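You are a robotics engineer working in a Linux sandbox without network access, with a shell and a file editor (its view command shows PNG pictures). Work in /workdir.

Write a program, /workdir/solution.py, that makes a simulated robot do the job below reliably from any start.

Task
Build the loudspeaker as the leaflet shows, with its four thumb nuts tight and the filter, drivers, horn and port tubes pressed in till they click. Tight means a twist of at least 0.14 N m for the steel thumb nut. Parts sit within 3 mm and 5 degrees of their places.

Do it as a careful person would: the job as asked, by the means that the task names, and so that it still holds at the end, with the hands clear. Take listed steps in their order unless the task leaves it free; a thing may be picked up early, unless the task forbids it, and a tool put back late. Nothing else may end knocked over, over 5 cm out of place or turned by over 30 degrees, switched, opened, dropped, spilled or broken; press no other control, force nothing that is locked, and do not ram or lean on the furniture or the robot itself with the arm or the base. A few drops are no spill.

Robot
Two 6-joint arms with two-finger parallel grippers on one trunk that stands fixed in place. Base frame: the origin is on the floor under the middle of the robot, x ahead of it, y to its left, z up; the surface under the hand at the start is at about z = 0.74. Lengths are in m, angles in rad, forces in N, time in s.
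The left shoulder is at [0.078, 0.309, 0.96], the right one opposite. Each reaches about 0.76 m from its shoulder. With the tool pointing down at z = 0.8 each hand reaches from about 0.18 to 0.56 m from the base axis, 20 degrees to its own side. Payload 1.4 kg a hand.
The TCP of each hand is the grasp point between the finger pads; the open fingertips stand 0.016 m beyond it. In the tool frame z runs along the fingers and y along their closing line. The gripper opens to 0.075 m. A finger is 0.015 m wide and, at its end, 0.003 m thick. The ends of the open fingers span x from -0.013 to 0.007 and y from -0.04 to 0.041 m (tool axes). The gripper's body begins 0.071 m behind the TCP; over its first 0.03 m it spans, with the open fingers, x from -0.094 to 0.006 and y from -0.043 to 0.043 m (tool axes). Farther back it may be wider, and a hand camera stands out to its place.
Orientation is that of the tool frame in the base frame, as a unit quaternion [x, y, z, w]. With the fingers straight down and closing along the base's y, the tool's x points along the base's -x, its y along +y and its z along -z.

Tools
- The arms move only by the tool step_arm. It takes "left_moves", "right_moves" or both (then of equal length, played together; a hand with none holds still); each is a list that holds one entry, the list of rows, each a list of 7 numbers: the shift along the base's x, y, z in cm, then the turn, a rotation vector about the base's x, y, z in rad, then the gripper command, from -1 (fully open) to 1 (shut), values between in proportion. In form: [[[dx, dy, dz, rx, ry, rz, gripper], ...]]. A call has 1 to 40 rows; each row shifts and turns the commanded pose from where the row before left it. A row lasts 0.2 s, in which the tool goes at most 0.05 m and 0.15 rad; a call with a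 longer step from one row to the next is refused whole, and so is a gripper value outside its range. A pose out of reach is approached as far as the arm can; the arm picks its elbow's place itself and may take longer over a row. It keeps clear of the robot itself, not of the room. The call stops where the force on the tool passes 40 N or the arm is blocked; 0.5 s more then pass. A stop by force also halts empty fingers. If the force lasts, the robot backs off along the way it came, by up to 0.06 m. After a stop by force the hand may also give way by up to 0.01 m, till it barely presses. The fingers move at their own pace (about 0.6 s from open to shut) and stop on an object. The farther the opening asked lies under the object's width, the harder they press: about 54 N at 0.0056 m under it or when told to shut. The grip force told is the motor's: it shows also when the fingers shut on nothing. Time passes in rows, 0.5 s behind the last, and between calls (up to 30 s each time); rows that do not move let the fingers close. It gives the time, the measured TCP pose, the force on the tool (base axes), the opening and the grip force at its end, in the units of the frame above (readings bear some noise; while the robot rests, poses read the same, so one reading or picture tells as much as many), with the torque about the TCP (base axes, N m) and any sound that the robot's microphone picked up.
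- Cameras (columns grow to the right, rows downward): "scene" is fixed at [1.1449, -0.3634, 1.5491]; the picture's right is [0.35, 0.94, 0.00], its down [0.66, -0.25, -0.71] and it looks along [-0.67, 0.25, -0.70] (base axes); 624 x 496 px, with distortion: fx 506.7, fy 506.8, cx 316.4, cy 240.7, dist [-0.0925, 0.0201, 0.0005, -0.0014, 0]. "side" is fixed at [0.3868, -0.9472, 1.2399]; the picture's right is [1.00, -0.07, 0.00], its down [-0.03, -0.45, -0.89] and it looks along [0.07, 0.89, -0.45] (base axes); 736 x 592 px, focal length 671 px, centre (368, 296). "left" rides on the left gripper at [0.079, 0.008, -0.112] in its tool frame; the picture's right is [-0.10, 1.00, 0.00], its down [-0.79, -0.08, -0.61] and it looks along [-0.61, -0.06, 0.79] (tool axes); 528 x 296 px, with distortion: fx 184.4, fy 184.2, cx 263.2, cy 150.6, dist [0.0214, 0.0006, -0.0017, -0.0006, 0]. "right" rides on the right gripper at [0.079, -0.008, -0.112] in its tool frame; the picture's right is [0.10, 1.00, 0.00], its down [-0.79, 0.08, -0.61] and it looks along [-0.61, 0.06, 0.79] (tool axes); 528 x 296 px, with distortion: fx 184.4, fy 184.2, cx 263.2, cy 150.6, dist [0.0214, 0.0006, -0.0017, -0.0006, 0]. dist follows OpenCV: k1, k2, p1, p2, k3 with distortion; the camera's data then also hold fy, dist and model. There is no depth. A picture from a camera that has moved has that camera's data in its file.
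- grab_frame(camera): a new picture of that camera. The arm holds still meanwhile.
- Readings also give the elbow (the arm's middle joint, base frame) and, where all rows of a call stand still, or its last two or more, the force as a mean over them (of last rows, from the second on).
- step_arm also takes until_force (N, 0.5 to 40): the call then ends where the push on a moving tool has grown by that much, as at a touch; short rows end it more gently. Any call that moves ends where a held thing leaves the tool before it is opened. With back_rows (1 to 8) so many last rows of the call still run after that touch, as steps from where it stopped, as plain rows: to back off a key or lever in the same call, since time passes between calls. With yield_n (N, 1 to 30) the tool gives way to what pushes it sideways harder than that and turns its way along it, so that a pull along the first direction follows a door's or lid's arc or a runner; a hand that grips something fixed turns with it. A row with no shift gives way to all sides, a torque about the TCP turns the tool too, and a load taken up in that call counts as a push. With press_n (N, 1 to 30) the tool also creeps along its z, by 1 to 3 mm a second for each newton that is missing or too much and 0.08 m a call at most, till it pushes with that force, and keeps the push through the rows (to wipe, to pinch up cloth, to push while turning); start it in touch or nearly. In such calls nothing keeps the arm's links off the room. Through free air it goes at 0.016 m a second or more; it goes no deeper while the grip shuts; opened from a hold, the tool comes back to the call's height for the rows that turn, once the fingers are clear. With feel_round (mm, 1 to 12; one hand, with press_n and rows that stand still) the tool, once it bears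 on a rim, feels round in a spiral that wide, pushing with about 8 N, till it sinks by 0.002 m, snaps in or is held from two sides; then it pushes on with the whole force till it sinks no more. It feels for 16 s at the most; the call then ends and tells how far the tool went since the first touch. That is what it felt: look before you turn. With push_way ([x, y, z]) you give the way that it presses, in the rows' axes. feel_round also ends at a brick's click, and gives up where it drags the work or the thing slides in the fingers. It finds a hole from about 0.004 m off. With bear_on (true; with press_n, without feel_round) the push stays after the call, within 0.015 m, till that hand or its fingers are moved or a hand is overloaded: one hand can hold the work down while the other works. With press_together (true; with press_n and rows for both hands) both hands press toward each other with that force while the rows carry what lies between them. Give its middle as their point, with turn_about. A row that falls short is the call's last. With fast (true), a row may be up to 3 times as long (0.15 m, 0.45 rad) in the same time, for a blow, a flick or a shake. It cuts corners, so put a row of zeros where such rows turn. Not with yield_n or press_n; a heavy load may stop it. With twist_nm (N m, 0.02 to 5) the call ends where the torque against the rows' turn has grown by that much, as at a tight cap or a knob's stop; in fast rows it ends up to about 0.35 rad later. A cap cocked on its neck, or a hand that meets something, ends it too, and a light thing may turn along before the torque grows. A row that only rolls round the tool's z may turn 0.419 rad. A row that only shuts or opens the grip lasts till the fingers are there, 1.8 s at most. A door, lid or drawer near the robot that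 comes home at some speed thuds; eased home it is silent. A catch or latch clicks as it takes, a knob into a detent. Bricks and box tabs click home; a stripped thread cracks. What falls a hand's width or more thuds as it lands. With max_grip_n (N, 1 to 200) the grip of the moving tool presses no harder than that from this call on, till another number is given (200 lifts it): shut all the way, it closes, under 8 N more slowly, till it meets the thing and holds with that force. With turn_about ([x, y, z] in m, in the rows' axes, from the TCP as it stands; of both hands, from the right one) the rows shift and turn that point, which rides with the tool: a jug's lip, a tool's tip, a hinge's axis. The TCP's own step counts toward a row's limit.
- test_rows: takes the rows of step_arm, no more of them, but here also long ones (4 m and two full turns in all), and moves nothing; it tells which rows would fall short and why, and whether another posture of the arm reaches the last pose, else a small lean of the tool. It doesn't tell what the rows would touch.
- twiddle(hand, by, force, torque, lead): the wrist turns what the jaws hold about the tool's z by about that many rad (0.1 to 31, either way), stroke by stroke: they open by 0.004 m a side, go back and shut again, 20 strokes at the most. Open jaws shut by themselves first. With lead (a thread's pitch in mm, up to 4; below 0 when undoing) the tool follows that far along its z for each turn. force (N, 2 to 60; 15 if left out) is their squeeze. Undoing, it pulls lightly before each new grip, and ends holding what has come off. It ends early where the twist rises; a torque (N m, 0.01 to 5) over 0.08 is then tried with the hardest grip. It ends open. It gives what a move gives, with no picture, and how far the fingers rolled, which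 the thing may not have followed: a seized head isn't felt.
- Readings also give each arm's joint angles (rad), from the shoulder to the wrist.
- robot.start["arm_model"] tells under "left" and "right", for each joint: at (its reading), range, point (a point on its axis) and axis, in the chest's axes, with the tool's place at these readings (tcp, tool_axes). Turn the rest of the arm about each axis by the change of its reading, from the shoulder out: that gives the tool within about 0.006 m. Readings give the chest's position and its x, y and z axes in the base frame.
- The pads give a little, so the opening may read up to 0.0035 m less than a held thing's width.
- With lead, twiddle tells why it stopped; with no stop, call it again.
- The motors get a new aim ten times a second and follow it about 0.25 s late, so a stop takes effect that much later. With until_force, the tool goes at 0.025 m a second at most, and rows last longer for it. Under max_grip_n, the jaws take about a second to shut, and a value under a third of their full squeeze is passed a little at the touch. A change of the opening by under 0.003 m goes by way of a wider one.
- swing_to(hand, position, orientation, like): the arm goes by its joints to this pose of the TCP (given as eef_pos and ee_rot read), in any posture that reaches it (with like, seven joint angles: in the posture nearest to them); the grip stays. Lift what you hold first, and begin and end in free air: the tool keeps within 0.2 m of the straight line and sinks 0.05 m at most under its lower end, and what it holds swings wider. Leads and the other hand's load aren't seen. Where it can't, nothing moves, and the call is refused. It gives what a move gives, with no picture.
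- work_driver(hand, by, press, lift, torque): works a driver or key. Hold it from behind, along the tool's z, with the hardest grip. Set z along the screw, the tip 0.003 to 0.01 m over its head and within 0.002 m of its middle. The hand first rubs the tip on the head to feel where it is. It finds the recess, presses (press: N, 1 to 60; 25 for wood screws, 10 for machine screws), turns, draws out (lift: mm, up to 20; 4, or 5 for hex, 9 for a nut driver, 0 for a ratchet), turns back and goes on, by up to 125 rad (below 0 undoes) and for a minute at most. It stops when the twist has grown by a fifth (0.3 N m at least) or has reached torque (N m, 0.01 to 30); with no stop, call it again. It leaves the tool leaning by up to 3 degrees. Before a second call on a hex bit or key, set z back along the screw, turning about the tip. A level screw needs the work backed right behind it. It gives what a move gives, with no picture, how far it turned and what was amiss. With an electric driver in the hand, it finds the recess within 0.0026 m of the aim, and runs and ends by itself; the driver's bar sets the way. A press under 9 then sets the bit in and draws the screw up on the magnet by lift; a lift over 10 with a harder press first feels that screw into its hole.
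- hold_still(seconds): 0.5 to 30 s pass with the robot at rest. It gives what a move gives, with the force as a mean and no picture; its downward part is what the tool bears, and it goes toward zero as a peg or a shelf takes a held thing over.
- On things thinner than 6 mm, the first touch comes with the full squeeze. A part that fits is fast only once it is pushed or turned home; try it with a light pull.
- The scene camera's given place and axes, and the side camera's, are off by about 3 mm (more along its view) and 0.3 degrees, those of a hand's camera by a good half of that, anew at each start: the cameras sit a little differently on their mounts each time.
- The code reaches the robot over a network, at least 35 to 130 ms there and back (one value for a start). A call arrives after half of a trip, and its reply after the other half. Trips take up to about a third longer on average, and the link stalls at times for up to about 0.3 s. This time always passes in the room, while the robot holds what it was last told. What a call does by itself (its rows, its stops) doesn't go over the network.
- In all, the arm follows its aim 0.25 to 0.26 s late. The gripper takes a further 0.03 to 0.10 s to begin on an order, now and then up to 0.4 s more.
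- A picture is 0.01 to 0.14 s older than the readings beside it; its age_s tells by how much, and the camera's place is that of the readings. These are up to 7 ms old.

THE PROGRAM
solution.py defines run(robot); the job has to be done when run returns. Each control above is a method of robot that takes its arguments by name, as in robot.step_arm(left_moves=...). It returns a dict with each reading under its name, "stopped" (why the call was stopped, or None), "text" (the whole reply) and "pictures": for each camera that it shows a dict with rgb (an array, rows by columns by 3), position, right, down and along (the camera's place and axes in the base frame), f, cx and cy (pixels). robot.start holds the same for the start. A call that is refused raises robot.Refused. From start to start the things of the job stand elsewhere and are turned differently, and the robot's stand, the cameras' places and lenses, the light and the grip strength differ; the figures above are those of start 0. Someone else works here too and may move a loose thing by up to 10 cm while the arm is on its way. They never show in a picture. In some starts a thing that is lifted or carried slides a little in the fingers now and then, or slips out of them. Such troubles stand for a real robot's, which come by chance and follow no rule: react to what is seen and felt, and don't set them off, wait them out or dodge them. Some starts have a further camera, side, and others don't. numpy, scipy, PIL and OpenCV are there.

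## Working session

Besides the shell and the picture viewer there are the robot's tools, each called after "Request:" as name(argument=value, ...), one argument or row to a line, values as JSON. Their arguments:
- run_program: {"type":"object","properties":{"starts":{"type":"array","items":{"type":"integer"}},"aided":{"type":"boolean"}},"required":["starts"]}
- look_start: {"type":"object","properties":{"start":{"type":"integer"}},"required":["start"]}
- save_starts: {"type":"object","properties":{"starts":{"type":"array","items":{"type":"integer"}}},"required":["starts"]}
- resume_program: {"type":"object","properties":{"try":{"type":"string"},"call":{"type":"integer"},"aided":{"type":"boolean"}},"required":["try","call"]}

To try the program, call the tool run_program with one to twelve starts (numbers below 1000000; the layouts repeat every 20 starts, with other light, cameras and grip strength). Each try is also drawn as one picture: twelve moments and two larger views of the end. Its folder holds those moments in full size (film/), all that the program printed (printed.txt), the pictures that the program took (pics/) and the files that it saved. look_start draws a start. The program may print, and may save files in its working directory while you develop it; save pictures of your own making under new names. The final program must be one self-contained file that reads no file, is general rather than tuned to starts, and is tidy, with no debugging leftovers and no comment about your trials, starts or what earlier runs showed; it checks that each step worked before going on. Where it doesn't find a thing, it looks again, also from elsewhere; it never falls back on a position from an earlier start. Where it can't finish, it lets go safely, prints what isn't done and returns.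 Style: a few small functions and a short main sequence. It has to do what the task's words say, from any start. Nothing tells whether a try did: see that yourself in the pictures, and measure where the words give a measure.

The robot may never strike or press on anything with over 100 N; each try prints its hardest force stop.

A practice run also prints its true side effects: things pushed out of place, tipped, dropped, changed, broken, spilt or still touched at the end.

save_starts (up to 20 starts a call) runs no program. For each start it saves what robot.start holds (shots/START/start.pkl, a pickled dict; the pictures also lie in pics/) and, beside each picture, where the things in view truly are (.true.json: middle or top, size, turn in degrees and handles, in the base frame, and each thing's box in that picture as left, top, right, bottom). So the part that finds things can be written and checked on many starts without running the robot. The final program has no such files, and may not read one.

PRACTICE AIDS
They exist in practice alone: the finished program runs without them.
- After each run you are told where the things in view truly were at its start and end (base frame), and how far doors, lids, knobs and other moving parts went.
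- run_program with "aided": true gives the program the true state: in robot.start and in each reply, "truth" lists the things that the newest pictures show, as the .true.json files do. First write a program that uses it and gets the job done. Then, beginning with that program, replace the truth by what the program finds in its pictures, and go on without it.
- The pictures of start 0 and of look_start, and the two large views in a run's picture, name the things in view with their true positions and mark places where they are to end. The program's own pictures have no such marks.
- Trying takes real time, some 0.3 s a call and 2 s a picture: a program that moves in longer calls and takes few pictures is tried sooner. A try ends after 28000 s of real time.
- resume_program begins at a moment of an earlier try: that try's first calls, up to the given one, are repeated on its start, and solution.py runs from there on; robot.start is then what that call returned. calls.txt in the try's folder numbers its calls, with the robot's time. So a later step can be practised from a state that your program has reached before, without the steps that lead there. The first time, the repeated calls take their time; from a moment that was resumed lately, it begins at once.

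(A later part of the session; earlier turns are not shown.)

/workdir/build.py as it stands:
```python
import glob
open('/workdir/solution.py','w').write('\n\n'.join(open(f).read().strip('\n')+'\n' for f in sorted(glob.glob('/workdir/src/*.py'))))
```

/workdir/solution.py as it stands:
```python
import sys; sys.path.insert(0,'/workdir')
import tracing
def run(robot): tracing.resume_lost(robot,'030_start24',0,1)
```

```bash
cd /workdir && cat src/f_plan.py src/g_find.py
```

```text
# ---------------------------------------------------------------- choosing how to hold a part

@dataclass
class Kind:
    """How a kind of part is gripped and set in; lengths in mm."""
    width: float          # between the pads
    level: float          # of the fingertips above its foot
    folds: int            # how many turns about the upright look alike
    hover: float          # how high over its seat it is lined up
    entry: float          # how high over its seat it first meets something
    spare: float = 7      # between each pad and the part when the hand comes down
    yaws: tuple = (0,)    # the ways that the hand may lean
    across: float = 0     # where the pads' middle lies along the part's x
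    shifts: tuple = (3,)  # how far the fingertips may stand back from its middle
    rolls: tuple = (0,)   # how far the hand may be rolled while it takes the part
    landings: tuple = ((0, 0),)   # where reach is short: how far it may be tilted, and how high it may be let go
    play: float = 3       # between each pad and the part when it is let go
    deeper: float = 0     # how much lower the fingertips stand while it is taken


KINDS = {'filter': Kind(35.5, 11, 2, 75, 5, 8),
         'brace': Kind(5.5, 54, 2, 74, 66, 13, (90,), rolls=(0, 5, 10, 14, 17, 20, 23, 26), deeper=7),
         'pad': Kind(50.3, 10, 2, 75, 0, yaws=(90,), shifts=(3, 12, 20, 27), play=1.5,
                     landings=((0, 0), (0, 3), (0, 6), (2, 3), (2, 6), (4, 3), (4, 9), (6, 12))),
         'baffle': Kind(60.5, -4, 1, 30, 17, 6.5, (90, -90), -34.7),
         'nut': Kind(21, 3.5, 24, 16, 8),
         'driver': Kind(53.5, 39.5, 24, 44, 36),
         'horn': Kind(49.5, 39.5, 4, 44, 36),
         'port': Kind(31.5, 39, 24, 44, 36)}
LEANS = (12, 18, 6, 23, 0, 27, 31, 34, 37, 40, 43)
# Among close neighbours the fingers open less, and at last may nudge them aside: the spare, and what it is worth.
CRAMPED = [(-1, 0.1), (2, 0.3), (4, 0.45)]


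def grip_on(kind, yaw, lean, shift, roll=0.0):
    """The tool's pose in the part's frame."""
    tip = flat(kind.across * MM, 0, kind.level * MM, yaw * DEG)
    return tip @ grip_pose((-shift * MM, 0, 0), 0, lean * DEG, roll * DEG)


def fitness(bench, arm, pose, opening, rise, without):
    """From 1 down to 0 or less: how well the arm can come straight down to a pose."""
    ease = arm.ease([pose, raised(pose, rise)]) / 0.05
    return ease if ease <= 0 else min(ease, bench.room(pose, opening, without) / 0.002, 1)


def opening_at(bench, pose, part, least):
    """The widest opening around a part that leaves the fingers room; the least is given in mm a side."""
    kind = KINDS[part.name]
    openings = (kind.width + 2 * np.arange(least, kind.spare + 0.1, 0.5)) * MM
    return max((opening for opening in openings if bench.room(pose, opening, part) > 0.002), default=openings[0])


def best_stance(bench, arm, part, place, grip, rolls, spare, rise):
    """The best of the ways to hold a part at that place with that grip: its worth, the part's turn and the hand's roll."""
    kind, best, ways = KINDS[part.name], (0, None, 0), []
    for angle in np.arange(kind.folds) * 2 * np.pi / kind.folds:
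        askew = yaw_of(place) + angle + grip[0] * DEG - arm.bearing(place[:3, 3])
        if np.cos(askew) > -0.5:
            ways += [(0.9 + 0.1 * np.cos(askew) - 0.02 * roll, flat(0, 0, 0, angle), roll * np.sign(np.sin(askew))) for roll in rolls]
    for worth, spin, roll in sorted(ways, key=lambda way: -way[0]):
        if worth > best[0]:
            worth *= fitness(bench, arm, place @ spin @ grip_on(kind, *grip, roll), (kind.width + 2 * spare) * MM, rise, part)
            best = max(best, (worth, spin, roll), key=lambda way: way[0])
    return best


@dataclass
class Plan:
    """How one arm takes a part and sets it down."""
    worth: float
    arm: Arm = None
    facing: np.ndarray = None   # the turn that brings the part's frame round to the hand
    take: np.ndarray = None     # the tool's pose in that frame as the part is taken
    grip: np.ndarray = None     # and while it is carried
    spin: np.ndarray = None     # that frame in the frame of the goal
    spare: float = 0            # the least between each pad and the part when the hand comes down, in mm


def in_chamber(name, pose, goal):
    return name == 'pad' and size((pose - goal)[:2, 3]) < 0.04


def plan_move(bench, arms, part, source, goal, rise=0.01, landings=Kind.landings, leans=LEANS):
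    """How one of these arms can best take the part at the source and set it down at the goal."""
    kind = KINDS[part.name]
    best, lower = Plan(0.02), flat(0, 0, -kind.deeper * MM)
    spares = [(kind.play, 1)] if in_chamber(part.name, source, goal) else [*CRAMPED, (kind.spare, 1)]
    grips = [((1 - 0.015 * i - 0.004 * shift - 0.03 * drop) * 0.8 ** tilt, (yaw, lean, shift), tilt, drop, arm)
             for i, lean in enumerate(LEANS) if lean in leans for yaw in kind.yaws for shift in kind.shifts
             for tilt, drop in landings for arm in arms]
    for worth, grip, tilt, drop, arm in sorted(grips, key=lambda g: -g[0]):
        if worth <= best.worth:
            break
        landing = frame((0, 0, (drop + 0.45 * kind.width * tilt * DEG) * MM), turn((0, -tilt * DEG, 0)))
        there, spin, _ = best_stance(bench, arm, part, goal @ landing, grip, (0,), kind.play, rise - drop * MM)
        for spare, weight in spares if worth * there > best.worth else []:
            here, facing, roll = best_stance(bench, arm, part, source @ lower, grip, kind.rolls, spare, 0.01)
            if worth * there * here <= best.worth:
                break
            if worth * there * here * weight > best.worth:
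                best = Plan(worth * there * here * weight, arm, facing, lower @ grip_on(kind, *grip, roll),
                            lower @ grip_on(kind, *grip), landing @ spin, max(spare, 1.5))
    return best


def plan_route(bench, part, goal):
    """The next move toward the goal, and the place where the part is to be gripped anew, if it has to."""
    kind, arms, leans = KINDS[part.name], bench.arms, LEANS
    if part.name == 'nut':
        arms = [bench.nearest_arm(goal)]
        leans = plan_strokes(bench, arms[0], part, goal)[:1]

    def last_move(source):
        return plan_move(bench, arms, part, source, goal, min(kind.hover, kind.entry + 12) * MM, kind.landings, leans)

    plan = last_move(part.pose)
    best = plan.worth, plan, None
    for spot in bench.resting_places(part)[:2]:
        if best[0] < 0.5 and part.name not in ('baffle', 'brace') and size(spot[:2, 3] - part.pose[:2, 3]) > 0.02:
            plan = plan_move(bench, bench.arms, part, part.pose, spot)
            best = max(best, (0.8 * min(plan.worth, last_move(spot).worth), plan, spot), key=lambda way: way[0])
    if best[1].arm is None:
        raise Trouble(f'neither arm can bring the {part.name} to its place')
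    return best[1:]


def shove_path(pad, seat, axis, yaw, lean, roll):
    """The shut hand's poses over a pad, over and beside one of its sides, and where it has pushed it home along that axis."""
    goal = seat @ flat(0, 0, 0, axis * np.pi / 2)
    kind, (x, y) = KINDS['pad'], (inverse(goal) @ pad.pose)[:2, 3]
    home = goal @ flat(np.sign(x) * (PAD_HALF[axis] + 2.3 + 0.06 * roll) * MM, y, 0.002)
    grip = grip_on(kind, yaw, lean, 3, roll * np.sign(x * yaw))
    beside = home @ flat(x + np.sign(x) * 0.003, 0, 0) @ grip
    return goal @ flat(0, y, 0.06) @ grip_on(kind, yaw, lean, 3), raised(beside, 0.012), beside, home @ grip


def plan_shove(bench, pad, seat):
    """The axis, yaw, lean and roll with which the shut hand can best push a pad toward its seat, or None."""
    def worth(way):
        _, _, beside, home = shove_path(pad, seat, *way)
        return min(fitness(bench, arm, beside, 0, 0.01, pad), fitness(bench, arm, home, 0, 0, pad)) - 0.005 * way[2] - 0.015 * way[3]

    arm, misses = bench.nearest_arm(seat), abs(inverse(seat) @ pad.pose)[:2, 3]
    ways = (max(product([axis], (90, -90), LEANS, range(0, 25, 2)), key=worth) for axis in np.argsort(-misses) if misses[axis] > 0.0014)
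    return next((way for way in ways if worth(way) > -2), None)   # a wall that is just grazed only guides the hand


def plan_strokes(bench, arm, nut, seat):
    """The lean, and the angles through which the hand can best turn a nut clockwise on its stud."""
    kind, ways = KINDS['nut'], []
    angles = arm.bearing(seat[:3, 3]) - yaw_of(seat) + np.arange(90, -91, -10) * DEG
    for lean in LEANS[:9]:
        grip, run = grip_on(kind, 0, lean, kind.shifts[0]), []
        for angle in angles:
            good = fitness(bench, arm, seat @ flat(0, 0, 0, angle) @ grip, (kind.width + 12) * MM, 0.008, nut) > 0.7
            run = run + [angle] if good else []
            if len(run) > 3:
                ways.append((len(run) - 0.2 * abs(lean - 12), lean, run))
    if not ways:
        raise Trouble('there is no room to turn the nut')
    return max(ways, key=lambda way: way[0])[1:]
# ---------------------------------------------------------------- finding things

STOCK = {'left': {'driver': 4, 'horn': 1, 'port': 2}, 'right': {'pad': 2, 'filter': 1, 'brace': 2, 'nut': 4}}
# Where each hand looks from: x, how far to its side of the cabinet, z, and its outward yaw and lean in degrees.
LOOKOUTS = [(0.38, 0.15, 0.96, -20, 22), (0.42, 0.33, 0.95, -5, 28), (0.48, 0.4, 0.92, -15, 30),
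            (0.53, 0.33, 0.95, 0, 24), (0.5, 0.25, 0.92, 20, 28), (0.4, 0.33, 0.89, 0, 8)]


def seek(views, model, ground, half, known, count=1):
    """Where on a rectangle of ground the views best show things like the model, clear of those already known."""
    def apart(pose, things):
        return all(t.shape.distance(t.pose, [apply(pose, (0, 0, 0.006))])[0] > 0.004 for t in things)

    folds = KINDS[model.name].folds if model.name in KINDS else 2
    places = (place for place in candidates(views, model.shape, folds, ground, half) if apart(place[1], known))
    scores, found = {Thing(model.name, pose, model.shape): score for score, pose in islice(places, count + 5)}, []
    for _ in range(count):
        likely = [thing for thing in scores if apart(thing.pose, found)]
        for thing in likely:
            thing.likeness = likeness(views, thing, known + found)
            thing.worth = thing.likeness * scores[thing] ** 0.3
        found += sorted((thing for thing in likely if thing.likeness > 0.55), key=lambda thing: thing.worth)[-1:]
    return found


def find_cabinet(bench):
    """Finds the cabinet with the fixed camera. The arms fold in, one by one, if they hide it."""
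    camera, found = bench.robot.start['pictures']['scene']['position'], []
    for arm in [None, *sorted(bench.arms, key=lambda arm: size(arm.pivots[0] - camera))]:
        if arm:
            bench.use(arm)
            arm.travel(flat(*arm.pivots[0, :2], 0, -arm.outward * np.pi / 3) @ grip_pose((0.24, 0, 0.98), 0, 0))
        view = View(bench.robot.grab_frame(camera='scene')['pictures']['scene'])
        found += seek([view], bench.cabinet, *WORKTOP, [])
        if any(thing.likeness > 0.72 for thing in found):
            break
    if not found:
        raise Trouble('the cabinet is not in sight')
    bench.cabinet.pose = max(found, key=lambda thing: thing.worth).pose
    bench.put(bench.cabinet, ROUGH)


def lookouts(bench, aside=0.0):
    middle = bench.cabinet.pose[1, 3]
    return [(arm, grip_pose((x - abs(aside), middle + arm.outward * (y + aside), z), arm.outward * yaw * DEG, lean * DEG))
            for arm in bench.arms for x, y, z, yaw, lean in LOOKOUTS]


def look_from(bench, arm, pose):
    bench.use(arm)
    arm.travel(pose)
    view = arm.snap()
    arm.find_fingers(view)
    bench.look(arm, view)
    view.from_cabinet = inverse(bench.cabinet.pose) @ view.pose
    return view


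def note(bench, views, name, count, ground, half, deviations):
    """Adds the things of one kind that are still missing, as far as the views show them."""
    missing = count - len(bench.named(name))
    for thing in seek(views, Thing(name, ground), ground, half, bench.things, missing) if missing else []:
        bench.put(thing, deviations)
    return len(bench.named(name)) == count


def centre_tray(bench, tray, parts):
    """A tray's ends are hard to see. If parts seem to stand beyond them, it is taken to lie under their middle."""
    along = [(inverse(tray.pose) @ part.pose)[0, 3] for part in parts]
    if any(abs(x) > TRAY_HALF[0] for x in along):
        tray.pose = tray.pose @ flat((min(along) + max(along)) / 2, 0, 0)
        bench.put(tray, ROUGH)


def take_stock(bench, views):
    """Finds the baffle, the trays to both sides of the cabinet and the parts on them; tells whether that is all."""
    found = [note(bench, views, 'baffle', 1, raised(WORKTOP[0], BATTENS), WORKTOP[1], ROUGH)]
    for arm in bench.arms:
        beside = flat(WORKTOP[0][0, 3], bench.cabinet.pose[1, 3] + arm.outward * 0.35, TABLE)
        found.append(note(bench, views, f'{arm.side} tray', 1, beside, (0.15, 0.12), ROUGH))
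        for tray in bench.named(f'{arm.side} tray'):
            strip = raised(tray.pose, TRAY), (0.25, TRAY_HALF[1])
            found += [note(bench, views, name, count, *strip, STANDING) for name, count in STOCK[arm.side].items()]
            centre_tray(bench, tray, [part for name in STOCK[arm.side] for part in bench.named(name)])
    return all(found)


def survey(bench):
    """Finds all that is needed, from other places if something is missing."""
    find_cabinet(bench)
    views = []
    for aside in (0, 0.03, -0.03):
        views += [view for view in (look_from(bench, *spot) for spot in lookouts(bench, aside)) if view.good]
        for view in views:
            view.pose = bench.cabinet.pose @ view.from_cabinet
        if views and take_stock(bench, views):
            break
    if not bench.named('baffle'):
        raise Trouble('the baffle is not in sight')
    bench.stand = raised(bench.named('baffle')[0].pose, TRAY - BATTENS)


def best_guess(bench, views, thing, seat):
    """Where the views best show a lost thing: on whatever it can stand on, or on its way into its seat."""
    guesses = []
    if thing is bench.cabinet:
        guesses += seek(views, thing, *WORKTOP, [])
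    elif thing.name == 'baffle':
        guesses += seek(views, thing, raised(WORKTOP[0], BATTENS), WORKTOP[1], bench.things)
    else:
        guesses += [guess for ground, half in bench.grounds() for guess in seek(views, thing, ground, half, bench.things)
                    if abs(bench.level_at(guess.pose) - guess.pose[2, 3]) < 0.003]
    for height in np.arange(0.001, KINDS[thing.name].entry * MM + 0.002, 0.003) if thing.name in KINDS else []:
        guesses.append(Thing(thing.name, raised(bench.cabinet.pose @ seat, height)))
        guesses[-1].likeness = likeness(views, guesses[-1], bench.things)
    return max(guesses, key=lambda guess: guess.likeness, default=None)


def vantages(bench, place, height):
    """Two poses from which the nearer arm looks down on a place."""
    arm = bench.nearest_arm(place)
    yaws = arm.bearing(place[:3, 3]) + arm.outward * np.array([-0.5, 0.5])
    return [(arm, flat(*place[:2, 3], 0, yaw) @ grip_pose((-0.04, 0, height), 0, 0.4)) for yaw in yaws]


def find_again(bench, thing, seat):
    """Looks for a lost thing, first around the place where it was last, then from all the lookouts."""
    last, views, guesses = thing.pose, [], []
    bench.forget(thing)
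    for spot in vantages(bench, last, 0.91) + sorted(lookouts(bench), key=lambda spot: size(spot[1][:3, 3] - last[:3, 3])):
        views.append(look_from(bench, *spot))
        guess = best_guess(bench, views[-4:], thing, seat) if len(views) > 1 else None
        guesses += [guess] if guess else []
        best = max(guesses, key=lambda guess: guess.likeness, default=None)
        if best and best.likeness > 0.7 - 0.01 * len(views):
            thing.pose = best.pose
            bench.put(thing, spread(3, 1, 0.3, 3))
            return
    raise Trouble(f'the {thing.name} is not in sight, or it has fallen over')
```

```bash
cd /workdir && cat src/h_steps.py src/i_main.py
```

```text
# ---------------------------------------------------------------- handling the parts

PITCH, THREAD = 0.001, 0.0055   # of the studs, and how high a nut sits on one before it is turned
TIGHT = 0.2                     # N m, with a margin over what the nuts need


def offset(arm, seat):
    """Where the foot of the held part is in the frame of its seat."""
    return (inverse(seat) @ arm.pose @ arm.hold)[:3, 3]


def scatter(count):
    """Points that spread evenly round the origin, the nearest first."""
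    return count ** 0.5 * np.array([np.cos(2.4 * count), np.sin(2.4 * count)])


def grasp(bench, part, plan):
    """Comes down over the part by sight and closes the fingers on it."""
    arm = plan.arm
    bench.use(arm)
    part.pose = part.pose @ plan.facing
    arm.opening = opening_at(bench, part.pose @ plan.take, part, plan.spare)
    arm.travel(raised(part.pose @ plan.take, 0.035))
    bench.belief.loosen(part, STANDING)
    bench.sight(arm, part)
    arm.settle(raised(part.pose @ plan.take, 0.035), plan.spare * MM, 1)
    arm.move(part.pose @ plan.take)
    bench.sight(arm, part)
    arm.settle(part.pose @ plan.take, tries=5)
    if (arm.pose - part.pose @ plan.take)[2, 3] > 0.005:
        raise Trouble(f'the fingers do not get down beside the {part.name}')
    slip = twist_to(inverse(plan.take), inverse(arm.pose) @ part.pose) * (1, 0, 1, 0, 1, 0)
    arm.grip(0)
    arm.held, arm.clicked = part, False
    arm.hold = arm.grasped = nudged(inverse(plan.grip), slip)
    bench.forget(part)
    arm.check_grip()


def line_up(bench, arm, seat, heights, landmark=None):
    """Brings the held part over the seat, which is asked anew after each look, and down to these heights."""
    for height in heights:
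        tool = raised(seat(), height) @ inverse(arm.hold)
        arm.travel(tool) if height == heights[0] else arm.move(tool)
        view = bench.sight(arm, landmark) if landmark else bench.look(arm)
        if (arm.pose @ arm.hold)[2, 3] > TABLE + 0.05:
            bench.look_at_held(arm, view)
    arm.settle(raised(seat(), heights[-1]) @ inverse(arm.hold), (0.0012, 0.0012, 0.004))


def circle(arm, seat, radius, heights, forces, count=8):
    """Leads the held part once round its seat while it pushes down."""
    angles = np.arange(1, count + 1) * 2 * np.pi / count
    poses = [seat @ flat(radius * np.cos(a), radius * np.sin(a), z, radius * np.sin(2 * a + radius / MM)) @ inverse(arm.hold)
             for a, z in zip(angles, np.linspace(*heights, count))]
    arm.push(poses, np.linspace(*forces, count), arm.hold[:3, 3])
    arm.check_grip()


def feed(arm, seat, low):
    """Lowers the held part to this height over its seat. Where it is caught, it circles ever wider."""
    radius, height = 0, offset(arm, seat)[2]
    while height > low and not arm.clicked:
        if radius > 0.014:
            return False
        if radius:
            circle(arm, seat, radius, (height, height), (1.5, 1.5), int(6 + 1.5 * radius / MM))
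        else:
            circle(arm, seat, 0.0005, (height - 0.002, max(height - 0.007, low - 0.002)), (0.5, 0.5), 4)
        before, height = height, offset(arm, seat)[2]
        radius = 0 if before - height > 0.002 else max(radius * 1.35, 0.002)
    return True


def ease_up(arm, height, step):
    """Raises the fingertips slowly and straight. Where reach is short, the hand leans over as they rise."""
    tip = arm.pose_at(arm.aim) @ frame(TIP)
    rate = 5 if arm.ease([raised(tip, height) @ frame(-TIP)]) < 0 else 0
    arm.follow([raised(tip, up) @ frame(rotation=turn((0, -rate * up, 0))) @ frame(-TIP) for up in np.arange(step, height + step / 2, step)])


def let_go(bench, arm):
    """Opens the fingers a little and draws the hand up; the part is where it was held."""
    part, kind, arm.held = arm.held, KINDS[arm.held.name], None
    part.pose = arm.pose @ arm.hold
    if part.name == 'pad':   # a finger that brushed it would shift it
        arm.grip(opening_at(bench, arm.pose, part, kind.play))
        ease_up(arm, 0.004, 0.001)
        ease_up(arm, 0.01, 0.002)
    else:
        arm.grip(max(arm.width + 0.004, (kind.width + 2 * kind.play) * MM))
    bench.put(part, LOOSE)
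    arm.lift(max(0.84 - apply(arm.pose, TIP)[2], 0.035))


def set_down(bench, arm, spot):
    """Stands the held part on a flat place."""
    part = arm.held
    line_up(bench, arm, lambda: spot, (0.025,))
    arm.move(raised(spot, -0.001) @ inverse(arm.hold), 0.006, free=False)
    let_go(bench, arm)
    part.pose = flat(*part.pose[:2, 3], spot[2, 3], yaw_of(part.pose))
    bench.put(part, STANDING)
    bench.look(arm, focus=part)


def draw_out(arm):
    """Draws the held brace from its rails: first inward, so that it takes the hand's slant with its foot in place."""
    tool = arm.pose_at(arm.aim)
    arm.move(frame((*(arm.held.pose - tool @ arm.hold)[:2, 3], 0.01)) @ tool, 0.006, free=False)
    arm.lift(0.035, 0.005)


def square_up(bench, arm):
    """Stands the held brace on a flat place, so that it sits square and at the right depth in the fingers."""
    brace = arm.held
    brace.pose = bench.resting_places(brace)[-1] @ flat(0, 0, 0, -np.pi / 2)
    arm.travel(raised(brace.pose, 0.02) @ inverse(arm.hold))
    bench.look(arm)
    arm.grip(0, 12)
    arm.move(raised(brace.pose, 0.009) @ inverse(arm.hold), 0.004)
    for _ in range(3):
        height = offset(arm, brace.pose)[2]
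        circle(arm, brace.pose, 0.001, (height - 0.001, height - 0.004), (1, 1.5), 5)
    standing = flat(*(arm.pose @ arm.hold)[:2, 3], brace.pose[2, 3], yaw_of(arm.pose @ arm.hold))
    arm.grip(0.009)
    arm.move(raised(standing, (KINDS['brace'].deeper - 2) * MM) @ inverse(arm.hold), 0.003)
    arm.grip(0)
    slip = twist_to(arm.hold, inverse(arm.pose) @ standing) * (1, 0, 1, 0, 1, 0)
    arm.hold = arm.grasped = nudged(arm.hold, slip)
    arm.check_grip()


def lay_in(bench, arm, seat):
    """Lays the held part down. As long as it lands too far off, it is lifted and aimed anew."""
    aim, on_cabinet = np.eye(4), inverse(bench.cabinet.pose) @ seat
    for count in range(6):
        if count:
            arm.move(raised(seat @ aim, 0.006) @ inverse(arm.hold), free=False)
        arm.move(raised(seat @ aim, -0.001) @ inverse(arm.hold), 0.004, free=False)
        if count == 0:
            bench.look(arm)
            seat = bench.cabinet.pose @ on_cabinet
        miss = offset(arm, seat)[:2]
        if size(miss) < 0.001 + 0.0001 * count ** 2:
            return True
        aim = flat(*-0.6 * miss, 0) @ aim
    return False


def lay_on(bench, arm, seat):
    return feed(arm, seat, 0.003)


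def slide_in(bench, arm, seat):
    """Feeds the held brace down its slots; a light grip lets them straighten it. It is seen end on, so it is tried back and forth."""
    for along in (0, 0.0035, -0.0035):
        spot = seat @ flat(0, along, 0)
        if along:
            arm.lift(0.008)
            arm.move(raised(spot, 0.07) @ inverse(arm.hold))
        if feed(arm, spot, 0.045):
            break
    else:
        return False
    arm.grip(0, 6)
    if feed(arm, spot, 0.002):
        return True
    arm.grip(0)
    return False


def grip_anew(arm, seat):
    """Lets the held part sink into its hole and grips it anew, with the fingertips clear of the baffle."""
    part, arm.held = arm.held, None
    sunk = flat(*(arm.pose @ arm.hold)[:2, 3], seat[2, 3], yaw_of(arm.pose @ arm.hold))
    tool = raised(arm.pose, seat[2, 3] + (KINDS[part.name].level + 0.5) * MM - apply(arm.pose, TIP)[2])
    arm.grip(arm.width + 0.006)
    arm.move(tool)
    arm.settle(tool, (0.002, 0.002, 0.001), 4)
    arm.grip(0)
    arm.held = part
    arm.hold = arm.grasped = inverse(arm.pose) @ sunk
    arm.check_grip()


def snap_in(bench, arm, seat):
    """Presses the held part in till it clicks. Each new try is set on a little to one side."""
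    part, drift = arm.held, np.zeros(2)
    for count in range(9 if feed(arm, seat, 0.0055) else 0):
        aside = 0.0007 * scatter(count)
        spot = seat @ flat(*aside - drift, 0)
        if count % 3 == 1 and part.name != 'filter':
            grip_anew(arm, seat)
        if count:
            circle(arm, spot, 0, (0.009, 0.009), (-1, -1), 3)
            part.fast = offset(arm, seat)[2] < 0.0015
            if part.fast:
                break
            arm.move(raised(spot, 0.007) @ inverse(arm.hold), free=False)
        for forces in ((1, 4), (4, 8), (8, 12)):
            if not arm.clicked:
                circle(arm, spot, 0.0007, (0, 0), forces, 4)
        part.fast = arm.clicked
        circle(arm, spot, 0, (0, 0), (2, 0), 2)
        if part.fast:
            break
        drift += 0.4 * (offset(arm, seat)[:2] - aside).clip(-0.003, 0.003)
    return part.fast


def centred(arm, stud):
    """The stud's place, corrected by the fingers that are closed on its nut."""
    across = arm.pose[:3, 1] * (1, 1, 0)
    return frame(across * 0.7 * (across @ (apply(arm.pose, TIP) - stud[:3, 3]))) @ stud if arm.holds else stud


def onto_stud(arm, stud, angles):
    """Turns the held nut through a stroke as it circles on the stud, till a light pull shows that the thread holds it."""
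    phases = np.linspace(0, 1.4, len(angles)).clip(0, 1) * np.pi
    loop = 0.0035 * np.sin(phases)[:, None] * np.c_[np.cos(3 * phases), np.sin(3 * phases)]
    for count in range(6):
        spots = [stud @ flat(*point + 0.0014 * scatter(count), 0, angle) for point, angle in zip(loop, angles)]
        circle(arm, spots[0], 0.0005, (0.009, THREAD), (0.5, 0.5), 4)
        arm.push([raised(spot, THREAD) @ inverse(arm.hold) for spot in spots], 1, arm.hold[:3, 3])
        circle(arm, spots[-1], 0, (0.012, 0.016), (-1, -1), 3)
        if size(offset(arm, stud) - (0, 0, THREAD)) < 0.0065:
            circle(arm, spots[-1], 0, (THREAD, THREAD), (0, 0), 3)
            arm.held.turns += (angles[0] - angles[-1]) / (2 * np.pi)
            return True
        arm.follow([raised(spot, 0.016) @ inverse(arm.hold) for spot in spots[::-1]], free=False)
    return False


def nearest(arm, poses):
    """Which of these poses the hand's turn is nearest to."""
    return np.argmin([size(twist_to(arm.pose, pose)[3:]) for pose in poses])


def turn_nut(arm, poses, piece):
    """Turns the held nut through a stroke, in pieces; tells whether it came to stand against the hand."""
    for start in range(1, len(poses), piece):
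        part = poses[start:start + piece]
        if arm.push(part + part[-1:], 1 if arm.held.turns < 1.5 else 0, TIP):
            return False
        if arm.holds and arm.moment[2] > TIGHT:
            return True
    return False


def screw_down(bench, arm, seat):
    """Turns the held nut down its stud, stroke by stroke, till it twice in a row stands against a tight nut's twist."""
    nut, kind, stud = arm.held, KINDS['nut'], seat.copy()
    stud[:3, :3] = bench.cabinet.pose[:3, :3]
    lean, (first, *_, last) = plan_strokes(bench, arm, nut, stud)
    angles, grip = np.linspace(first, last, int((first - last) / 0.13) + 2), grip_on(kind, 0, lean, kind.shifts[0])

    def stroke():
        return [stud @ flat(0, 0, max(THREAD - 4 * nut.turns * PITCH, 0.001), angle) @ grip for angle in angles]

    if nut.turns < 1 and not onto_stud(arm, stud, angles):
        return False
    firm = False
    for _ in range(int(20 * np.pi / (first - last))):
        stud, arm.held = centred(arm, stud), None
        arm.grip(0.037)
        arm.follow(stroke()[nearest(arm, stroke())::-1])
        arm.settle(stroke()[0], 0.0025, 1)
        arm.grip(0)
        arm.held, arm.hold = nut, inverse(arm.pose) @ stud @ flat(0, 0, max(THREAD - nut.turns * PITCH, 0), first)
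        arm.check_grip()
        stud = centred(arm, stud)
        far_to_go = nut.turns + (first - last) / (2 * np.pi) < THREAD / PITCH + 0.2
        resists = turn_nut(arm, stroke(), 2 if firm else len(angles) if far_to_go else 4)
        nut.turns += (first - angles[nearest(arm, stroke())]) / (2 * np.pi)
        nut.fast, firm = firm and resists, resists and nut.turns > 3.5
        if nut.fast:
            return True
    raise Trouble('the nut does not get tight')


SEATING = {'filter': snap_in, 'brace': slide_in, 'pad': lay_in, 'baffle': lay_on, 'nut': screw_down,
           'driver': snap_in, 'horn': snap_in, 'port': snap_in}


def set_in(bench, plan, seat):
    """Sets the held part into its seat in the cabinet and lets go."""
    arm, cabinet, part, spin = plan.arm, bench.cabinet, plan.arm.held, plan.spin
    kind = KINDS[part.name]
    if part.name == 'nut':
        spin = flat(0, 0, 0, plan_strokes(bench, arm, part, cabinet.pose @ seat)[1][0])
    for _ in range(3):
        if not on_stud(bench, part, seat):
            line_up(bench, arm, lambda: cabinet.pose @ seat @ spin, (kind.hover * MM - spin[2, 3], (kind.entry + 4) * MM), cabinet)
        if SEATING[part.name](bench, arm, cabinet.pose @ seat @ spin):
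            break
    else:
        arm.lift(kind.hover * MM)
        raise Trouble(f'the {part.name} does not go in')
    let_go(bench, arm)
    inspect(bench, arm, part, seat)


def inspect(bench, arm, part, seat):
    """Looks how the part sits in its seat."""
    if part.name == 'brace':   # its height shows only from the side
        arm.move(frame((0, 0.06 * arm.outward, 0.02)) @ arm.pose)
    if part.name == 'pad':     # both its ends show only from above
        arm, above = vantages(bench, part.pose, 0.875)[0]
        bench.use(arm)
        arm.travel(above)
    bench.belief.loosen(bench.cabinet, spread(1, 0.1, 0.02, 0.3))
    part.pose = flat(*part.pose[:2, 3], (bench.cabinet.pose @ seat)[2, 3], yaw_of(part.pose))
    bench.put(part, spread(3, 0.3, 0.1, 3) if part.name == 'pad' else spread(1, 3, 1, 1))
    bench.look(arm) if part.fast else bench.sight(arm, part)


def shove(bench, pad, seat, way):
    """Pushes a pad that lies a little off its seat home with the shut fingers."""
    arm = bench.nearest_arm(bench.cabinet.pose @ seat)
    bench.use(arm)
    arm.opening = 0
    arm.travel(shove_path(pad, bench.cabinet.pose @ seat, *way)[0])
    for stage, step in enumerate((0.008, 0.004, 0.002), 1):
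        bench.look(arm)
        path = shove_path(pad, bench.cabinet.pose @ seat, *way)
        arm.move(path[stage], step)
        arm.settle(path[stage], (0.001, 0.003, 0.003) if way[0] == 0 else (0.003, 0.001, 0.003))
    for pose in path[2::-1]:
        arm.move(pose, 0.008)
    pad.pose = frame(0.7 * (path[3] - path[2])[:3, 3]) @ pad.pose
    inspect(bench, arm, pad, seat)


def on_stud(bench, part, seat):
    return part.name == 'nut' and size((bench.cabinet.pose @ seat - part.pose)[:2, 3]) < 0.004


def move_part(bench, part, seat):
    """Takes the part to its seat, or to a place from where it can be taken there."""
    goal = bench.cabinet.pose @ seat
    way = in_chamber(part.name, part.pose, goal) and plan_shove(bench, part, goal)
    if way:
        return shove(bench, part, seat, way)
    plan, spot = plan_route(bench, part, goal)
    grasp(bench, part, plan)
    if part.name == 'brace':
        draw_out(plan.arm)
        square_up(bench, plan.arm)
    elif not on_stud(bench, part, seat):
        part.turns = 0
        plan.arm.lift(0.025, 0.005)
    set_in(bench, plan, seat) if spot is None else set_down(bench, plan.arm, spot @ plan.spin)


def free_hands(bench, seat):
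    """Leaves a held part in its seat if it has got there, or else puts it back, and lifts the open hands."""
    for arm in bench.arms:
        if arm.held:
            arm.held.fast |= arm.clicked
            away = offset(arm, bench.cabinet.pose @ seat)
            if arm.holds and (size(away[:2]) > 0.01 or away[2] > KINDS[arm.held.name].entry * MM):
                set_down(bench, arm, arm.held.pose)
            else:
                let_go(bench, arm)
        if arm.pose[2, 3] < CLEAR:
            arm.lift(CLEAR - arm.pose[2, 3])


def sits(bench, part, seat, attempt):
    """Whether the part is in its place: fast, or, if it only lies there, seen to be near enough."""
    if SEATING[part.name] in (snap_in, screw_down):
        return part.fast
    error, folds = inverse(bench.cabinet.pose @ seat) @ part.pose, KINDS[part.name].folds
    limit = 1.8 + 0.17 * attempt if part.name == 'pad' else 3
    return size(error[:3, 3]) < limit * MM and np.cos(folds * yaw_of(error)) > np.cos(folds * 4 * DEG)


def fit_part(bench, name, seat):
    """Fits the handiest part of this kind; after a mishap it finds the part again and begins anew."""
    goal = bench.cabinet.pose @ seat
    part = min(bench.named(name), key=lambda thing: size(thing.pose[:2, 3] - (0.3, goal[1, 3])), default=Thing(name, goal))
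    for attempt in range(8):
        for thing in (bench.cabinet, part):
            if thing not in bench.things:
                find_again(bench, thing, seat)
        try:
            if not sits(bench, part, seat, attempt):
                move_part(bench, part, seat)
        except Trouble as trouble:
            print(f'Trying again: {trouble}.')
            free_hands(bench, seat)
            bench.forget(part)
        if part.fast or part in bench.things and sits(bench, part, seat, attempt):
            bench.forget(part)
            bench.cabinet.shape.fitted.append((part.shape, inverse(bench.cabinet.pose) @ part.pose if name == 'pad' else seat))
            return
    raise Trouble(f'the {name} does not get into its place')
# ---------------------------------------------------------------- the job

# The leaflet's steps: each part with its seat in the cabinet's frame.
LEAFLET = [('filter', flat(0, 0, 0.012)),
           *[('brace', flat(0, y, 0.012, np.pi / 2)) for y in (0.032, -0.032)],
           *[('pad', flat(0, y, 0.012)) for y in (0.106, -0.106)],
           ('baffle', flat(0, 0, 0.078)),
           *[('nut', flat(x, y, 0.087)) for x, y in ((-0.046, -0.181), (0.046, 0.181), (-0.046, 0.181), (0.046, -0.181))],
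           *[('driver', flat(0.016, y, 0.051)) for y in (-0.125, -0.063, 0.063, 0.125)],
           ('horn', flat(0.016, 0, 0.051)),
           *[('port', flat(-0.036, y, 0.051)) for y in (-0.094, 0.094)]]


def withdraw(bench):
    """Takes both hands clear of the work."""
    for arm in bench.arms:
        try:
            if arm.held:
                let_go(bench, arm)
            bench.park(arm)
        except (Trouble, bench.robot.Refused) as trouble:
            print(f'The {arm.side} hand is not parked: {trouble}.')


def run(robot):
    bench, steps = Bench(robot), list(LEAFLET)
    try:
        survey(bench)
        while steps:
            fit_part(bench, *steps[0])
            steps.pop(0)
        print('The loudspeaker is built.')
    except (Trouble, robot.Refused) as trouble:
        print(f"Stopped: {trouble}. Not fitted: {', '.join(name for name, _ in steps)}.")
    withdraw(bench)
```

```bash
cd /workdir && python3 build.py && wc solution.py && cp solution.py old/solution_035.py && rm -rf old/src_035 && cp -r src old/src_035 && head -40 replay.py && cat score.py && cat end022.txt | head -20 && ls runs | tail -20 && df -h . | tail -1 && du -sh runs
```

```text
 1758 11005 84863 solution.py
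from dev import *
class Replay:
    Refused=RuntimeError
    def __init__(s,run): s.C=calls(run); s.start=s.C[0][2]; s.n=0; s.truth=s.start.get('truth')
    def __getattr__(s,name):
        def call(**k):
            s.n+=1; n,kk,r=s.C[s.n]; assert n==name,(n,name,s.n); return r
        return call
def surveyed(s,seed=0):
    r=Replay(f'017_start{s}'); b=Bench(r); T=truth_things(r.truth); rng=np.random.default_rng(s+seed)
    cab=Thing('cabinet',nudged([t for t in T if t.name=='cabinet'][0].pose,rng.normal(size=6)*spread(4,0,0,.3)),cabinet_shape()); b.put(cab,spread(5,.2,.05,.6))
    for a in b.arms: b.park(a)
    r.grab_frame(); V=[]
    for a in b.arms:
        k=np.sign(a.pivots[0,1])
        for x,y,z,yaw,lean in ((.38,.15,.96,-20,22),(.42,.33,.95,-5,28),(.48,.40,.92,-15,30),(.5,.25,.92,20,28),(.38,.33,.9,0,12)):
            a.travel(grip_pose((x,-.075+y*k,z),yaw*k*DEG,lean*DEG)); v=a.snap(); a.find_fingers(v); b.look(a,v); v.cab=cab.pose; V.append(v)
        b.park(a)
    return b,V,T
"""end truth (mm, deg) -> errors in the cabinet's frame, fitted to nuts/drivers/horn/filter"""
import sys,numpy as np
SEATS={'brace':[(0,32),(0,-32)],'pad':[(0,106),(0,-106)],'baffle':[(0,0)],'filter':[(0,0)],'nut':[(-46,-181),(46,181),(-46,181),(46,-181)],'driver':[(16,y) for y in(-125,-63,63,125)],'horn':[(16,0)],'port':[(-36,94),(-36,-94)],'cab':[(0,0)]}
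Z=dict(brace=784,pad=762,baffle=822,filter=765,nut=833,driver=814,horn=814,port=814,cab=787)
for line in open(sys.argv[1]):
    if not line.strip(): continue
    k,*items=[s.split() for s in line.split(';')]
    T=[(i[0],np.array(i[1:3],float),float(i[3]),float(i[4])) for i in items]
    c,a=T[0][1],np.radians(T[0][3]+90)
    R=lambda a:np.array([[np.cos(a),-np.sin(a)],[np.sin(a),np.cos(a)]])
    near=lambda n,p:np.array(min(SEATS[n],key=lambda s:np.hypot(*(R(-a)@(p-c)-s))),float)
    P=[(near(n,p),p) for n,p,z,y in T if n in('nut','cab','filter')]
    A,B=np.array([p[0] for p in P]),np.array([p[1] for p in P]); A0,B0=A-A.mean(0),B-B.mean(0)
    a=np.arctan2((A0[:,0]*B0[:,1]-A0[:,1]*B0[:,0]).sum(),(A0*B0).sum()); c=B.mean(0)-R(a)@A.mean(0)
    out={}
    for n,p,z,y in T:
        e=np.r_[R(-a)@(p-c)-near(n,p),z-Z[n]]; dy=(y-np.degrees(a)+45)%90-45 if n in('brace','pad','baffle','filter','horn') else 0
        out.setdefault(n,[]).append((np.linalg.norm(e),abs(dy),e))
    print(k[0],' '.join('%s x%d %.1f/%.0f'%(n,len(v),max(x[0] for x in v),max(x[1] for x in v)) for n,v in out.items() if n!='cab'),'| pads',[tuple(x[2][:2].round(1).tolist()) for x in out['pad']])
110; cab 563 -84 787 -82; brace 559 -52 784 8; pad 581 -187 762 -82; brace 568 -115 784 8; pad 549 22 762 97; baffle 564 -84 822 -82; filter 563 -84 765 -82; nut 544 -269 833 0; nut 582 102 833 0; nut 491 89 833 0; nut 635 -256 833 0; driver 598 -205 814 0; driver 571 -19 814 0; driver 589 -144 814 0; driver 562 42 814 0; horn 580 -82 814 -82
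111; cab 554 -75 787 -96; brace 558 -42 784 -6; pad 543 -181 762 84; brace 551 -106 784 -6; pad 567 32 762 83; baffle 555 -75 822 -96; filter 554 -75 765 -96; nut 491 -250 833 0; nut 618 101 833 0; nut 526 110 833 0; nut 582 -259 833 0; driver 559 -201 814 0; driver 577 -14 814 0; driver 565 -140 814 0; driver 583 48 814 0; horn 571 -77 814 -96
112; cab 544 -83 787 -88; brace 543 -52 784 2; pad 548 -189 762 92; brace 545 -116 784 2; pad 540 22 762 92; baffle 545 -84 822 -88; filter 544 -83 765 -87; nut 506 -266 833 0; nut 582 99 833 0; nut 490 95 833 0; nut 598 -262 833 0; driver 566 -208 814 0; driver 558 -20 814 0; driver 564 -146 814 0; driver 556 41 814 0; horn 561 -83 814 -87
113; cab 537 -75 787 -92; brace 539 -43 784 -2; pad 534 -181 762 88; brace 536 -107 784 -2; pad 541 31 762 88; baffle 538 -76 822 -92; filter 537 -75 765 -92; nut 485 -254 833 0; nut 590 104 833 0; nut 498 107 833 0; nut 576 -258 833 0; driver 549 -201 814 0; driver 556 -13 814 0; driver 552 -139 814 0; driver 559 48 814 0; horn 554 -76 814 -92
114; cab 545 -76 787 -95; brace 547 -44 784 -5; pad 534 -182 762 84; brace 542 -107 784 -5; pad 555 31 762 85; baffle 545 -76 822 -95; nut 483 -252 833 0; nut 606 101 833 0; nut 515 109 833 0; nut 574 -260 833 0; driver 550 -202 814 0; driver 566 -15 814 0; driver 555 -141 814 0; driver 572 47 814 0; horn 561 -78 814 -95; port 501 -167 814 0
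115; cab 557 -76 787 -84; brace 554 -44 784 6; pad 572 -182 762 97; brace 561 -108 784 6; pad 547 29 762 96; baffle 557 -77 822 -84; filter 557 -76 765 -84; nut 531 -261 833 0; nut 582 109 833 0; nut 491 98 833 0; nut 623 -251 833 0; driver 587 -199 814 0; driver 566 -13 814 0; driver 580 -138 814 0; driver 559 49 814 0; horn 573 -75 814 -84
116; cab 548 -82 787 -89; brace 547 -49 784 1; pad 551 -188 762 92; brace 549 -113 784 1; pad 546 25 762 92; baffle 549 -82 822 -89; filter 548 -82 765 -89; nut 507 -264 833 0; nut 590 100 833 0; nut 498 98 833 0; nut 599 -261 833 0; driver 568 -206 814 0; driver 563 -18 814 0; driver 567 -144 814 0; driver 562 44 814 0; horn 565 -81 814 -88
117; cab 551 -76 787 -92; brace 553 -44 784 -2; pad 546 -182 762 88; brace 550 -108 784 -2; pad 556 31 762 87; baffle 552 -77 822 -92; nut 499 -255 833 0; nut 604 103 833 0; nut 512 106 833 0; nut 591 -259 833 0; driver 564 -202 814 0; driver 571 -14 814 0; driver 566 -140 814 0; driver 573 48 814 0; horn 568 -77 814 -92; port 513 -169 814 0
028_start84
028_start90
028_start91
028_start95
028_start97
028_start98
028_start99
029_start95
030_start24
030_start35
030_start39
030_start84
030_start90
030_start95
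030_start98
030_start99
031_start35
032_start99
033_start35
034_start24
/dev/vda        252G  5.6G   76G   7% /
3.9G	runs
```

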